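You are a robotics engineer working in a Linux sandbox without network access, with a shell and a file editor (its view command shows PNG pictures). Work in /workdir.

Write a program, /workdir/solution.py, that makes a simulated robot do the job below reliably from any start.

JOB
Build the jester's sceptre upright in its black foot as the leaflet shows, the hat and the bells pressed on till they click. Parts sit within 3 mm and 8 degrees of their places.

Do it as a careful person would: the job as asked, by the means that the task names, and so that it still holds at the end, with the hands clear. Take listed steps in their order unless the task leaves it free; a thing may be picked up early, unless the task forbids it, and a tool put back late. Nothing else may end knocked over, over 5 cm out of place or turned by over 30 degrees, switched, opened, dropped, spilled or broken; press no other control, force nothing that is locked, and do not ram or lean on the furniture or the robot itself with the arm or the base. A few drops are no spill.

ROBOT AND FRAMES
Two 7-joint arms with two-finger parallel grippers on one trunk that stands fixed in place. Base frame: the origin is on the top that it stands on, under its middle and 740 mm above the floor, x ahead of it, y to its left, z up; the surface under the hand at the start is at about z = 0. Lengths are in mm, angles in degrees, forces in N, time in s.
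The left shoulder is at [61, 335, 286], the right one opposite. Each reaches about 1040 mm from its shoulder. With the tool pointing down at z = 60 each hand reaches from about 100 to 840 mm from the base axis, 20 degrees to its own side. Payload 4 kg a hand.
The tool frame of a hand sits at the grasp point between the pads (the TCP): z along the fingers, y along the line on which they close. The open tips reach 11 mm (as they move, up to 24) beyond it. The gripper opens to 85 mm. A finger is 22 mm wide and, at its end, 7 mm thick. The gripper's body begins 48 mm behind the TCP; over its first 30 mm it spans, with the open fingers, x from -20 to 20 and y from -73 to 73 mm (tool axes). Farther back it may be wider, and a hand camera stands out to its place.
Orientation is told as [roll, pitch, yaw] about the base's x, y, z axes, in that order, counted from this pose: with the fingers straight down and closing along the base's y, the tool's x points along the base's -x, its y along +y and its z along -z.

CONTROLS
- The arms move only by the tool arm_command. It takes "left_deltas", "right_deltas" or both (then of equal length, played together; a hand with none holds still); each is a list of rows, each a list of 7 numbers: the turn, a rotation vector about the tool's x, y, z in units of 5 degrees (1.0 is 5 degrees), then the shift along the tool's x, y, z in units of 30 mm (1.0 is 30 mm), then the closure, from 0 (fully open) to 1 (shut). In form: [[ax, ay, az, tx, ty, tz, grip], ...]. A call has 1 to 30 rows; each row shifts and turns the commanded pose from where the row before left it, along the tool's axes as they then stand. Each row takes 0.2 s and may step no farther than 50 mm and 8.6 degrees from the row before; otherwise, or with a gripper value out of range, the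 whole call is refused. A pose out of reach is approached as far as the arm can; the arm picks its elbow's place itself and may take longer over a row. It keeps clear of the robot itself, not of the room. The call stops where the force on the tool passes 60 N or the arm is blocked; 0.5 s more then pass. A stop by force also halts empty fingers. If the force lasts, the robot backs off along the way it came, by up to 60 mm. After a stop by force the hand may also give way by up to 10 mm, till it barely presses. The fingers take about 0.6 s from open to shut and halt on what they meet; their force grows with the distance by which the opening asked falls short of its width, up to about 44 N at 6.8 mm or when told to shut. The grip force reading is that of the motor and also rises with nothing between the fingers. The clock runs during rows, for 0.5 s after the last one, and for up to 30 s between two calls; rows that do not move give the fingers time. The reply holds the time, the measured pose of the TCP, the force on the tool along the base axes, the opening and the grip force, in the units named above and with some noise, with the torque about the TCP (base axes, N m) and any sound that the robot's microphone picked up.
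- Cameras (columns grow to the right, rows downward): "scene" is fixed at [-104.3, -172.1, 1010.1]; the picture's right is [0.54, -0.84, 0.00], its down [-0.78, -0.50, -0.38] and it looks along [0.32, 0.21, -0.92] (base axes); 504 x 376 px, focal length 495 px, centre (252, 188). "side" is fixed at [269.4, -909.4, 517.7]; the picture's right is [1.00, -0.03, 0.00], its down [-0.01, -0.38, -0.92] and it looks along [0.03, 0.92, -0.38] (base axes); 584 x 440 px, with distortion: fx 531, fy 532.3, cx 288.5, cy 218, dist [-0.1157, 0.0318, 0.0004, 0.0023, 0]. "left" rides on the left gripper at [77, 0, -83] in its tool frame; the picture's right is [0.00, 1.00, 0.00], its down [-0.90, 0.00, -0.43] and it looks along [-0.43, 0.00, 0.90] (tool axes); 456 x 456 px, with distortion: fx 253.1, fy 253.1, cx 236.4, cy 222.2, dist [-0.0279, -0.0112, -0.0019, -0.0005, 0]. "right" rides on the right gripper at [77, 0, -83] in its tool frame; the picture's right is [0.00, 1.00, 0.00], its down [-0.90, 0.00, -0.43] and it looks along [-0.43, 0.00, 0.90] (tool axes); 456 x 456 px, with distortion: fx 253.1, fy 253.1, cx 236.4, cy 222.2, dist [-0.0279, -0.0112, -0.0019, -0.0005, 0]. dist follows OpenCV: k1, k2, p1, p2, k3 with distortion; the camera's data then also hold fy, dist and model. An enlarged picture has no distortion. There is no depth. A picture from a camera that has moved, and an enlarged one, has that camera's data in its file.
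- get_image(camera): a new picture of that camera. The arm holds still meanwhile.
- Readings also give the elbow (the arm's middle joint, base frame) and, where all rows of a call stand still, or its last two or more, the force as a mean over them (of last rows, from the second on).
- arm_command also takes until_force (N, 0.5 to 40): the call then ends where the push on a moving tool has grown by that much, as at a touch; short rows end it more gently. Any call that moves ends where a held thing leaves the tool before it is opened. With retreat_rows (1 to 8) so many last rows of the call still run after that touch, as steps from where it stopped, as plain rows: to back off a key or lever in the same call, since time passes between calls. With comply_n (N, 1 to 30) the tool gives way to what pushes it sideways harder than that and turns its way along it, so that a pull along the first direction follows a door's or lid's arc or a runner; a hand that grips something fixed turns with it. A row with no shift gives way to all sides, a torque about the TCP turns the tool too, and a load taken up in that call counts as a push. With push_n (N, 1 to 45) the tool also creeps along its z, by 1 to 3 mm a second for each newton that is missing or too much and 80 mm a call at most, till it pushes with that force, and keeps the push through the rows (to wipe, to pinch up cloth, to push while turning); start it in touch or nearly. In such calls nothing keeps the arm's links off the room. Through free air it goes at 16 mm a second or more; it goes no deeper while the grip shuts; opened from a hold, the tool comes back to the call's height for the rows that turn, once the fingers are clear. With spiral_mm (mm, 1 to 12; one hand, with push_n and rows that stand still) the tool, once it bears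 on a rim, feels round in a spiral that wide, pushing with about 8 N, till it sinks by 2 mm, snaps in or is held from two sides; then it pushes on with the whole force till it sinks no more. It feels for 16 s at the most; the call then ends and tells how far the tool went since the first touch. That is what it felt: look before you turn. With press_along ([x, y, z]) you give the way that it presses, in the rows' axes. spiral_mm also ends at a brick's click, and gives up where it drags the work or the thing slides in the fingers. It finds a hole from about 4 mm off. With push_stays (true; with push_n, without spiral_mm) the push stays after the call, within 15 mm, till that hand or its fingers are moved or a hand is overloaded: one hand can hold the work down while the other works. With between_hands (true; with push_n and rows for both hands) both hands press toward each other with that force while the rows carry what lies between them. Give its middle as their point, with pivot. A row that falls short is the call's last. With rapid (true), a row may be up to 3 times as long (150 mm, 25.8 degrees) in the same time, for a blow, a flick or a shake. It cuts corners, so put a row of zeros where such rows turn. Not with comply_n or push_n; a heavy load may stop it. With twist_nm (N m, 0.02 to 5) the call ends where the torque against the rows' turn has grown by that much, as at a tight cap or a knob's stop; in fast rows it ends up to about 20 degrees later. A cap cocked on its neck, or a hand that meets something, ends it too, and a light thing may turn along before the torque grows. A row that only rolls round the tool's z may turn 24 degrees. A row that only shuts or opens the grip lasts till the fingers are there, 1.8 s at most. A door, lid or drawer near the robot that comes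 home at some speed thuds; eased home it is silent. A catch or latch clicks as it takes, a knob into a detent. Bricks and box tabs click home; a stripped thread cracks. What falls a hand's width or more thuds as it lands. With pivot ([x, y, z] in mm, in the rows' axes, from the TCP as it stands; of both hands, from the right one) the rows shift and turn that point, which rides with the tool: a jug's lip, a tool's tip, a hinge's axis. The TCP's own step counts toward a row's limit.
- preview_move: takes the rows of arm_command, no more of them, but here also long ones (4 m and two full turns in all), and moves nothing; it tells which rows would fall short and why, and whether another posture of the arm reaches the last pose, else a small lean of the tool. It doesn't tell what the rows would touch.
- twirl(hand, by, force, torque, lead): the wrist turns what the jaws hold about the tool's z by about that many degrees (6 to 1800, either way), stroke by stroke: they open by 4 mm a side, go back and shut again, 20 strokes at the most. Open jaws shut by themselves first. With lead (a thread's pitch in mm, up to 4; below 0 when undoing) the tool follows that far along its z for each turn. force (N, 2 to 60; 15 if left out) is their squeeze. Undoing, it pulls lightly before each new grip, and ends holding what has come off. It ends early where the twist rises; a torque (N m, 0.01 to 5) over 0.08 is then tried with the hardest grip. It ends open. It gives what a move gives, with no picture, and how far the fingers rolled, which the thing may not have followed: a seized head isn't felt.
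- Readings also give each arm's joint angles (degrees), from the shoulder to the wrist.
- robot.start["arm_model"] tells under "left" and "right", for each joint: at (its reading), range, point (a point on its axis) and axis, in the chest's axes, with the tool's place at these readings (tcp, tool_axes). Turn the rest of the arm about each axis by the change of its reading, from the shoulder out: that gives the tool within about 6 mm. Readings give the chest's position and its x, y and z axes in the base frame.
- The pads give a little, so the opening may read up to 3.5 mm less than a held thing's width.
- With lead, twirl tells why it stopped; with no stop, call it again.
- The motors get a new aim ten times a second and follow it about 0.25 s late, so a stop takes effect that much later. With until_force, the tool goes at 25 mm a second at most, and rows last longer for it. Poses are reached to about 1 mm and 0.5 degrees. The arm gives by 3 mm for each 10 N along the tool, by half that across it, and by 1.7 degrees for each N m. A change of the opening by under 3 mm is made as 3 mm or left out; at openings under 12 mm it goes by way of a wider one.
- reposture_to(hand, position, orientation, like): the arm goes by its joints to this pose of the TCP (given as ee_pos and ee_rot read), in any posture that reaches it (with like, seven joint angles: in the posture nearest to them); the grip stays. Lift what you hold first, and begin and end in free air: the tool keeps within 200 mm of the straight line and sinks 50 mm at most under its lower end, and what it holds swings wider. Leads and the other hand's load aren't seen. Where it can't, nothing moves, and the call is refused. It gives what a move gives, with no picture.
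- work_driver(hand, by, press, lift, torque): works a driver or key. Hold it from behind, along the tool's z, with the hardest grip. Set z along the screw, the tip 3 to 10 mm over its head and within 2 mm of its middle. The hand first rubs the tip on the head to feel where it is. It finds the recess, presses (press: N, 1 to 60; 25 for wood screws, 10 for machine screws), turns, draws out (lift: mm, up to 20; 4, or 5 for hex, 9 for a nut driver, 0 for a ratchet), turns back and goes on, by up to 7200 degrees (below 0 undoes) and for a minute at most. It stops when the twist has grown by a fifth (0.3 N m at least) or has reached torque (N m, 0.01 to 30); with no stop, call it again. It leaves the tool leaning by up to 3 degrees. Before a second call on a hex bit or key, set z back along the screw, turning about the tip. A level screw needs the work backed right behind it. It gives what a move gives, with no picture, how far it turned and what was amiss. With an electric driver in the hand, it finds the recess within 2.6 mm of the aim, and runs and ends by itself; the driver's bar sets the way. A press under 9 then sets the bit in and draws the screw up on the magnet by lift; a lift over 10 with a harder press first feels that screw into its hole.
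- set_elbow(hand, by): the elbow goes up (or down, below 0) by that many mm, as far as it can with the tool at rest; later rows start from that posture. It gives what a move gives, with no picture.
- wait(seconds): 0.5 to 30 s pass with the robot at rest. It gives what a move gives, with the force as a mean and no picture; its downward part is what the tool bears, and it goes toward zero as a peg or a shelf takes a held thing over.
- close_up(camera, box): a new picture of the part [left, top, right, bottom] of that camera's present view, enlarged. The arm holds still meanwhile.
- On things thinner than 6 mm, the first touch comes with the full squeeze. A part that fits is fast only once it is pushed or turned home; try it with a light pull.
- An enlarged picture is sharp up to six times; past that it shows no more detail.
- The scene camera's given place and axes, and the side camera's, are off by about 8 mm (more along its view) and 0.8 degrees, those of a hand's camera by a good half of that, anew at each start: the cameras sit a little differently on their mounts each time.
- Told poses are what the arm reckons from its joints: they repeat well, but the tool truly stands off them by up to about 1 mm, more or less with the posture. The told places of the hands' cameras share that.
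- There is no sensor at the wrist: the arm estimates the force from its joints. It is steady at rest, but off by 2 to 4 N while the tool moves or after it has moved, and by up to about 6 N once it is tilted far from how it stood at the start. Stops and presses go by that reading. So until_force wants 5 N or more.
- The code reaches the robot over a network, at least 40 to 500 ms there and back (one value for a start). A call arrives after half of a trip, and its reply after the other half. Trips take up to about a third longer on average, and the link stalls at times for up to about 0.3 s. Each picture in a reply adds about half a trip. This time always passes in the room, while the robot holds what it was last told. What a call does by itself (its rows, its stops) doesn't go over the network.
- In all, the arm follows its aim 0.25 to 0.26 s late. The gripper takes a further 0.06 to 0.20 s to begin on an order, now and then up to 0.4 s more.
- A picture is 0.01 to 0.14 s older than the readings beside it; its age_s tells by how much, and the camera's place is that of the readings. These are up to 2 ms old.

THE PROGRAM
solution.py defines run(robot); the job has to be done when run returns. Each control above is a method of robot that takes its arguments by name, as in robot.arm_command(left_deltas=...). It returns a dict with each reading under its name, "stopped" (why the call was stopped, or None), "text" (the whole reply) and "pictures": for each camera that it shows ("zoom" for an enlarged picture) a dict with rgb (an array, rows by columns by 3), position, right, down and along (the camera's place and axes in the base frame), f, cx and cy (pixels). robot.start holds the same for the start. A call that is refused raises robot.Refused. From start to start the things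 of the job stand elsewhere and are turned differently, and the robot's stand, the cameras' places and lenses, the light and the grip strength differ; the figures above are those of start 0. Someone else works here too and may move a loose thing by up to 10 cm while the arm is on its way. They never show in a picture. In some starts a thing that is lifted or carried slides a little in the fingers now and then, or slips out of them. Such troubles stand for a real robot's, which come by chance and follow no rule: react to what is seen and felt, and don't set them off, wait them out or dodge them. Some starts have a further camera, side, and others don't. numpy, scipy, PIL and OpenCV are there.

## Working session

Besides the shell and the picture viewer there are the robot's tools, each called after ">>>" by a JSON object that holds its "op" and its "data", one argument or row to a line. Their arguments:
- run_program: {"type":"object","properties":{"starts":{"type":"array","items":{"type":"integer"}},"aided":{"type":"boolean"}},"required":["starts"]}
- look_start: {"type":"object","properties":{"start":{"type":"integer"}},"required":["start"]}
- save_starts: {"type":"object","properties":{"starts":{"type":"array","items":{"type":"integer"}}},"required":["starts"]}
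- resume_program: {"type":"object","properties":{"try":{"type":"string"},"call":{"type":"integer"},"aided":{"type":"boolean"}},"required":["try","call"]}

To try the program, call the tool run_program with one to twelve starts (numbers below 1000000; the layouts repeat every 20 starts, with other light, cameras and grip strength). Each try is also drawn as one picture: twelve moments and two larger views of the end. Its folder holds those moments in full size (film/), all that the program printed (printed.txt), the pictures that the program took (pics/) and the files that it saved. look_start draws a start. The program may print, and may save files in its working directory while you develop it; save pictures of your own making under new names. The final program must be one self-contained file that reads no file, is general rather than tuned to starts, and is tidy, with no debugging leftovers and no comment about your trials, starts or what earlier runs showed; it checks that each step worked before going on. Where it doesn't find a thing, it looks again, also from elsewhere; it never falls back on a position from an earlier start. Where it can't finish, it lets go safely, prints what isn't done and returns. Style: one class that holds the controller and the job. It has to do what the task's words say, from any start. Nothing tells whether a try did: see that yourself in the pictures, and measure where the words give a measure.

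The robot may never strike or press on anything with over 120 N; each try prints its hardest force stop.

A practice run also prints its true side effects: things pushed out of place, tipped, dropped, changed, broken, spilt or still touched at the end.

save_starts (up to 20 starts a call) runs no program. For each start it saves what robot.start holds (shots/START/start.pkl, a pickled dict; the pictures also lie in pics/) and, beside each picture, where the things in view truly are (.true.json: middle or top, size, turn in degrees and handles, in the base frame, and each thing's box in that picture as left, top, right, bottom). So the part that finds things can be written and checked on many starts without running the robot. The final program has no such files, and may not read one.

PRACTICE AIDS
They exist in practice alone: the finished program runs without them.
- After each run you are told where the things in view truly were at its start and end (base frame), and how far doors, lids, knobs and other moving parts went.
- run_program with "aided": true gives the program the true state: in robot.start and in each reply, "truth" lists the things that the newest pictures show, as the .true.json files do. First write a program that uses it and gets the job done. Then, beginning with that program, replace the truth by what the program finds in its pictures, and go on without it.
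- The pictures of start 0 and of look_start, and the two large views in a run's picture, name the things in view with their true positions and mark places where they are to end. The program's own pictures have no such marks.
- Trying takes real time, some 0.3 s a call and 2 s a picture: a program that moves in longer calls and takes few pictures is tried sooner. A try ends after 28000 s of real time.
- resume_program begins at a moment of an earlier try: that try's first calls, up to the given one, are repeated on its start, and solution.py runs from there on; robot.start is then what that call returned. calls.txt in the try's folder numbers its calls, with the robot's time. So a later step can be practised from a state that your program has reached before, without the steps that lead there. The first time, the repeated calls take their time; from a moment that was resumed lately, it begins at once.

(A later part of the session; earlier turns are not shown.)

```bash
cd /workdir && sed -n 1336,1646p solution.py
```

```text
    # ---- Taking a part ----

    def take(self, name):
        """Finds the part, also if it has been moved meanwhile, stands it up if need be, grips it and lifts it."""
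        hands = HANDS
        for _ in range(10):
            plan = self.plan(name, hands)
            hand, before = plan.hand, self.places[name]
            self.set_jaws(hand, self.opening(name))
            if not self.examine(hand, name, plan.grip):
                if self.places.get(name, before) is before:
                    self.survey(hand, [name])
                hands = HANDS
                continue
            plan, hands = self.plan(name, hands), HANDS
            if plan.hand != hand:
                hands = [plan.hand]
                continue
            self.travel(hand, plan.grip @ frame((-70 if name == "stick" else -55) * UP))
            pose = self.places[name]
            close = self.picture_of(hand, name, pose)
            seen, score = self.align(name, pose, [close], (1.5, 1.5, 0, 0, 0, 0), 3)
            if score > 0.35 and length((seen - pose)[:3, 3]) < 2.5:
                self.grip(name, plan)
                if not plan.lying:
                    return
                self.put_back()
        raise RuntimeError(f"the {name} cannot be made out")

    def grip(self, name, plan):
        hand, start = plan.hand, self.aim[plan.hand]
        if not self.slide(hand, plan.grip, 5, until_force=8):
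            self.slide(hand, start)
            self.setbacks[hand].append(plan.grip)
            raise RuntimeError(f"the fingers touched something beside the {name}")
        self.settle(hand, plan.grip)
        self.set_jaws(hand, 0)
        if not SHAPES[name].width - 3.5 < self.gap(hand) < self.opening(name) - 7.5:
            self.set_jaws(hand, self.opening(name))
            self.slide(hand, start)
            raise RuntimeError(f"the fingers missed the {name}")
        self.held = SimpleNamespace(name=name, hand=hand, turn=plan.turn, rest=plan.rest,
                                    grasp=inverse(self.tool(hand)) @ self.places[name])
        self.slide(hand, moved(self.aim[hand], 60 * UP), 7)

    def has_lost_part(self):
        return self.gap(self.held.hand) < 0.6 * SHAPES[self.held.name].width

    def measure_grasp(self):
        """Checks that the part is still in the fingers and measures anew how it sits there."""
        held = self.held
        if self.has_lost_part():
            raise RuntimeError(f"the {held.name} slipped out of the fingers")
        name = "handle" if held.name == "stick" and tilt_of(held.grasp) > 150 else held.name
        view = self.picture_of(held.hand, name, self.tool(held.hand) @ held.grasp, 8)
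        keyed = name in ("hat", *RUFFS)
        pose, score = self.align_turned(name, view.tool @ held.grasp, fan(24 * keyed), [view],
                                        (2, 0.7, 2.5, 3, 3, 6 * keyed), 6, view.tool[:3, :3])
        if score < 0.4:
            raise RuntimeError(f"the {held.name} sits askew in the fingers")
        if name == "handle":
            turns = fan(45, 9) if "stick" in self.upset else fan(24, 12)
            found, score = self.align_turned("tenon", pose, turns, [view], (0.3, 0.3, 0, 0, 0, 6), 0)
            pose = found if score > 0.55 else pose
        held.grasp = inverse(view.tool) @ pose

    # ---- Putting it on ----

    def measure_sceptre(self, hand, name, like):
        """Measures from above the socket, the stick's tip or the hat, whichever takes this part."""
        base = "foot" if name == "stick" else "hat" if name in BELLS else "stick"
        seen, away, span, play = {"foot": ("foot", 290, 55, (3, 3, 0, 0, 0, 2)),
                                  "stick": ("tip", 150, 20, (4, 4, 0, 0, 0, 0)),
                                  "hat": ("hat", 205, 50, (3, 3, 1, 1, 1, 4))}[base]
        pose = self.places[base]
        for aside in np.array([(0, 0, 0), (30, 0, 20), (-15, -25, 20)]):
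            self.look_at(hand, apply(pose, SHAPES[seen].middle), away * UP + aside, span, like)
            view = self.picture_of(hand, seen, pose, 8)
            found, score = self.align_turned(seen, pose, fan(6 * (base == "hat")), [view], play, 7)
            if score > 0.35:
                if base == "stick":
                    root = self.seat("stick")
                    found = root @ frame(turn=swing_to(apply(inverse(root) @ found, SHAPES["tip"].middle)))
                self.places[base] = found
                return
        raise RuntimeError(f"the {base} is not where it was")

    def mount(self, name):
        """Carries the held part over its place and sets it on; one that slips out there may be on as well."""
        held = self.held
        self.measure_grasp()
        goal = self.seat(name) @ upright(yaw=held.turn) @ inverse(held.grasp)
        self.measure_sceptre(held.hand, name, goal if tilt_of(goal @ DOWN) < 45 else None)
        seat = self.seat(name) @ upright(yaw=held.turn)
        try:
            self.insert(seat)
        except RuntimeError as trouble:
            if not self.has_lost_part():
                raise
            print(f"Trouble: {trouble}")
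            self.let_go(seat, max(self.way_in()[0] - self.height_over(seat), 0))
        self.built.append(name)

    def height_over(self, seat):
        return (inverse(seat) @ self.tool(self.held.hand) @ self.held.grasp)[2, 3]

    def way_in(self):
        """Heights over its seat at which the held part first meets it, is let go, and counts as on."""
        name = self.held.name
        if name == "stick":
            return FOOT_HEIGHT - SOCKET_FLOOR, -5 if name in self.upset else -1.5, 4
        if name in BELLS:
            return PEG_LENGTH, 0, PEG_LENGTH - 2.3
        mouth = STICK_LENGTH - SEATS[name]
        if name == "hat":
            return mouth, 3, 7
        tips = finger_reach(SHAPES[name].width) + 1.5
        lowest = max(max(mouth - PALM_DEPTH, tips) - self.held.grasp[2, 3], 0.3)
        return mouth, lowest, lowest + 10

    def insert(self, seat):
        """Lowers the held part onto a seat, feeling round for the way in where it is blocked, and lets go."""
        held, hand = self.held, self.held.hand
        mouth = height = self.way_in()[0]

        def tool_at(over, aside=(0, 0, 0)):
            return moved(seat @ frame(over * UP), aside) @ inverse(held.grasp)

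        self.clicked = False
        self.travel(hand, tool_at(mouth + 20))
        self.measure_grasp()
        self.slide(hand, tool_at(mouth + 8), 5, until_force=8)
        self.measure_grasp()
        ahead = yaw_of(self.aim[hand] @ DOWN)
        for aside in (*np.zeros((2, 3)), *1.3 * heading(ahead + np.array([0, 180, 90, 270])),
                      *2.4 * heading(ahead + np.arange(0, 360, 45))):
            self.slide(hand, tool_at(height + 3.5, aside), 5)
            self.settle(hand, tool_at(height + 3.5, aside))
            self.slide(hand, tool_at(self.way_in()[1], aside), np.clip(mouth / 12, 1.2, 3), until_force=6)
            self.measure_grasp()
            height = self.height_over(seat)
            if height < self.way_in()[2] or self.clicked:
                self.let_go(seat, mouth - height)
                return
            self.slide(hand, moved(self.aim[hand], 3.5 * UP), 5)
        self.slide(hand, tool_at(mouth + 25), 5)
        raise RuntimeError(f"the {held.name} does not go on")

    def let_go(self, pose, depth):
        """Opens the fingers on a part that now rests in this pose, and draws them clear of it."""
        name, hand = self.held.name, self.held.hand
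        self.set_jaws(hand, self.opening(name))
        self.held, self.places[name] = None, pose
        if tilt_of(self.aim[hand] @ DOWN) > 45:
            self.slide(hand, self.aim[hand] @ frame(-55 * UP), 10)
        else:
            self.slide(hand, moved(self.aim[hand], (depth + (60 if name == "hat" else 35)) * UP), 10)

    def inspect(self, name):
        """Checks by colour and outline that a part sits on the sceptre; gives how far it is turned off."""
        hand, pose = self.at_work or "right", self.places[name]
        keyed, marks = name in ("head", "hat", *RUFFS), [mark for mark in MARKS[name] if mark[1] > 0]
        top = apply(self.places["stick"], STICK_LENGTH * UP)
        for away in [None] * (name not in ("head", "hat")) + [(0, 0, 205), (70, 0, 190), (0, -70, 190)]:
            if away:
                self.look_at(hand, top, np.array(away), 50)
            view = self.picture_of(hand, name, pose)
            if name not in self.finished and self.likeness(view, self.colours(view), marks, pose) < 0.3:
                continue
            turns = fan(21 * keyed)
            if name == "head":
                centred, _ = self.align(name, pose, [view], (2, 2, 0, 0, 0, 0), 4)
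                turns = [wrap(yaw_of(self.find_face([centred], [view])) - yaw_of(pose))]
            found, score = self.align_turned(name, pose, turns, [view], (1, 1, 1.5, 1, 1, 6 * keyed), 4)
            if score > 0.4 and length((found - pose)[:3, 3]) < 4.5:
                self.places[name] = found if keyed else pose
                return keyed * wrap(yaw_of(found) - yaw_of(self.places["foot"]), 45 if name in RUFFS else 360)
        if name not in self.finished:
            self.note_missing(name)
        raise RuntimeError(f"the {name} is not seen on the sceptre")

    def note_missing(self, name):
        """Counts a part as fallen off the sceptre, to be looked for anew."""
        self.built.remove(name)
        self.upset.add(name)
        del self.places[name]

    def turn_back(self, name, angle):
        """Grips a part on the stick once more and turns it back by this angle."""
        hand, pose = self.at_work, self.places[name]
        self.set_jaws(hand, self.opening(name))
        grips, costs = zip(*self.grips(name, pose @ upright(yaw=-angle / 2)))
        costs = costs + length(turn_of(np.array(grips) @ inverse(self.aim[hand]))) / 10
        midway = self.easiest(hand, grips, costs, 3, self.built)
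        first, last = (turned(midway, side * angle / 2 * pose[:3, 2], pose[:3, 3]) for side in (1, -1))
        depth = STICK_LENGTH - SEATS[name]
        self.travel(hand, moved(first, (depth + (60 if name == "hat" else 25)) * UP))
        start = self.aim[hand]
        if self.slide(hand, first, 5, until_force=8):
            self.settle(hand, first)
            self.set_jaws(hand, 0)
            self.slide(hand, moved(first, 2 * UP))
            self.slide(hand, moved(last, 2 * UP))
            self.set_jaws(hand, self.opening(name))
            self.places[name] = pose @ upright(yaw=-angle)
        self.slide(hand, moved(self.aim[hand], (start - self.aim[hand])[2, 3] * UP), 10)

    def straighten(self, names):
        """Checks parts that lie on one another and turns them, the lowest first, as the leaflet shows them."""
        for turns_left in range(7, -1, -1):
            askew = [(name, angle) for name in names if abs(angle := self.inspect(name)) > 2.5]
            if not askew or not turns_left or self.clicked:
                break
            name, angle = askew[0]
            self.turn_back(name, np.clip(angle, -70, 70))
        for name, angle in askew:
            if abs(angle) > 7:
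                raise RuntimeError(f"the {name} is turned off by {angle:.0f} degrees")

    def press(self, name):
        """Sets the fingertips on the hat's band or on a bell and presses it home."""
        hand, pose, felt = self.at_work, self.places[name], True
        gap, top, step = (22, 18, 180) if name == "hat" else (0, 15.4, 15)
        self.set_jaws(hand, gap)
        point = apply(pose, top * UP) + (finger_reach(gap) + 45) * UP
        poses = np.array([upright(point, yaw_of(pose) + 90 + yaw) @ DOWN for yaw in range(0, 360, step)])
        above = self.easiest(hand, poses, length(turn_of(poses @ inverse(self.aim[hand]))) / 10, 3)
        start = moved(above, -40 * UP)
        self.travel(hand, above)
        if self.slide(hand, start, 5, until_force=8):
            self.settle(hand, start)
            felt = self.push_till_click(hand, start, finger_reach(gap) * UP)
        self.slide(hand, above, 10)
        if not felt:
            self.note_missing(name)
            raise RuntimeError(f"the fingertips feel no {name} on the sceptre")

    def push_till_click(self, hand, start, tip):
        """Pushes down harder and harder, keeping the yielding tool upright, in place and free of side load.

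        False if the fingertips sank past the part's top without meeting it.
        """
        idle, felt = self.force(hand), True
        self.slide(hand, moved(start, -10 * UP), 1.5, until_force=5)
        aim = self.aim[hand]
        while not self.clicked:
            push, drift = self.force(hand) - idle, apply(self.tool(hand), tip) - apply(start, tip)
            if drift[2] < -11:
                felt = push[2] > 10
                break
            aim = turned(aim, turn_of(start @ inverse(self.tool(hand))), apply(aim, tip))
            aim = moved(aim, (0.12 * push - 0.5 * drift) * (1, 1, 0) - 2 * UP)
            if push[2] > HARDEST_PRESS or length(drift[:2]) > 6 or not self.play(hand, [aim]):
                break
            self.aim[hand] = aim
        self.slide(hand, start, 5)
        return felt

    # ---- The job ----

    def add(self, name):
        """Does one step of the leaflet, or what is left of it."""
        if name not in self.built:
            if name not in self.places:
                self.survey(self.at_work or "right", [name])
            self.take(name)
            self.mount(name)
        self.straighten(RUFFS if name == "pink ruff" else [name])
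        if name in ("hat", *BELLS) and not self.clicked:
            self.press(name)
            self.inspect(name)
            if not self.clicked:
                raise RuntimeError(f"the {name} did not click")
        self.finished.append(name)

    def put_back(self):
        """Empties the hand: its part goes to its resting place or, should that fail, to a free one next time."""
        held = self.held
        if held is None:
            return
        self.upset.add(held.name)
        self.note(self.robot.wait(seconds=1))
        if self.has_lost_part():
            self.held = None
            del self.places[held.name]
            self.set_jaws(held.hand, self.opening(held.name))
        elif held.name == "stick":
            self.insert(held.rest)
        else:
            rest = held.rest
            held.rest = moved(rest, (self.clearing(held.name) - rest)[:3, 3] * (1, 1, 0))
            self.travel(held.hand, moved(rest, 25 * UP) @ inverse(held.grasp))
            self.slide(held.hand, moved(self.aim[held.hand], -34 * UP), 2, until_force=6)
            self.let_go(rest, 25)

    def persist(self, step, *arguments):
        """Does a step, beginning anew with empty hands where it goes wrong; False if it never works."""
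        self.setbacks = {hand: [] for hand in HANDS}
        for _ in range(ATTEMPTS):
            try:
                self.put_back()
                step(*arguments)
                return True
            except (RuntimeError, self.robot.Refused) as trouble:
                print(f"Trouble: {trouble}")
        return False

    def get_ready(self):
        for hand in HANDS:
            self.park(hand)
        self.find_foot("right")
```

View /workdir/runs/061_start199/film.png

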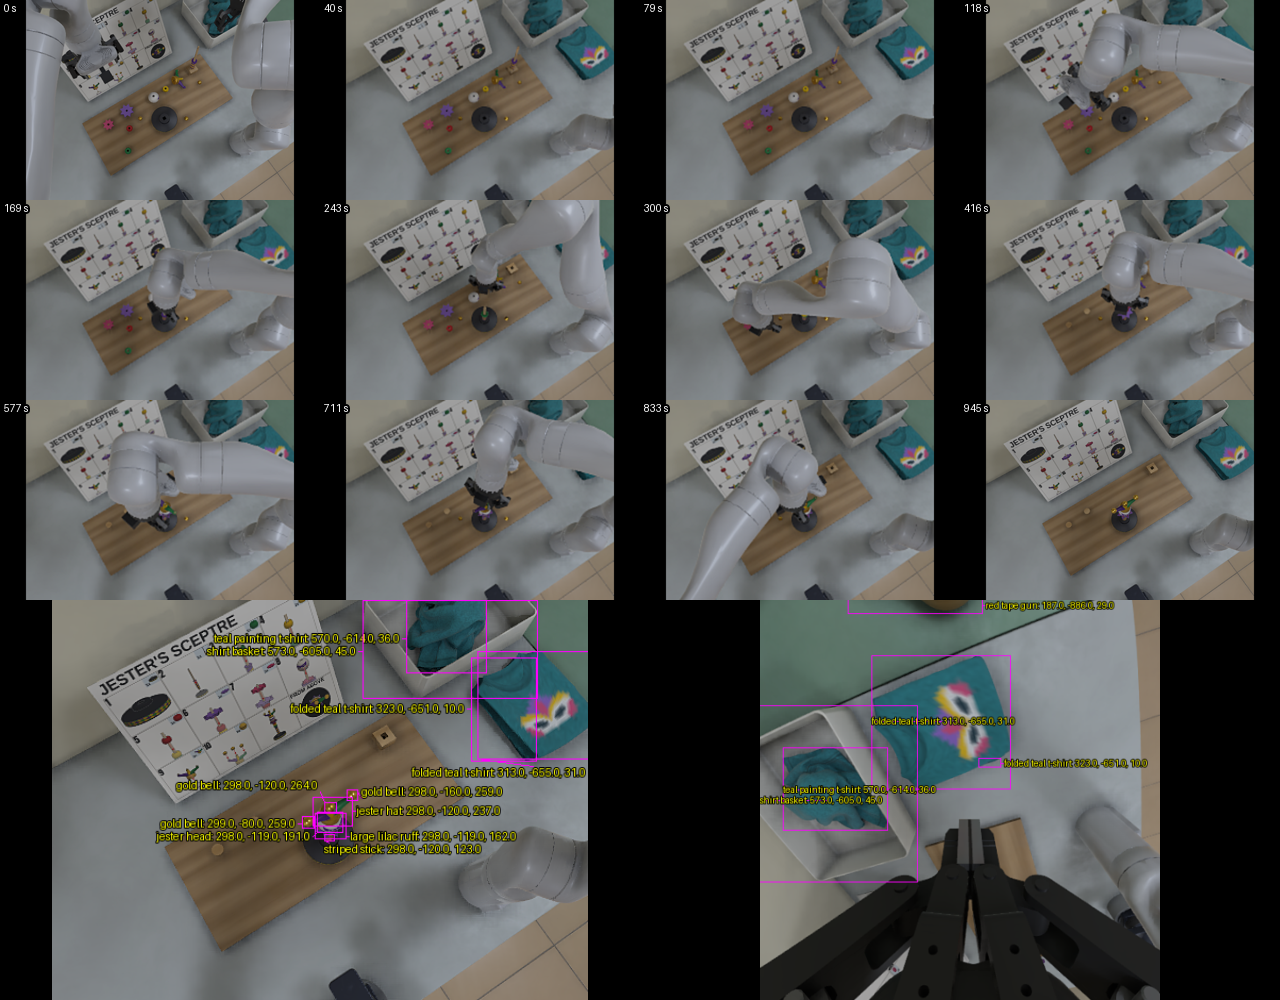

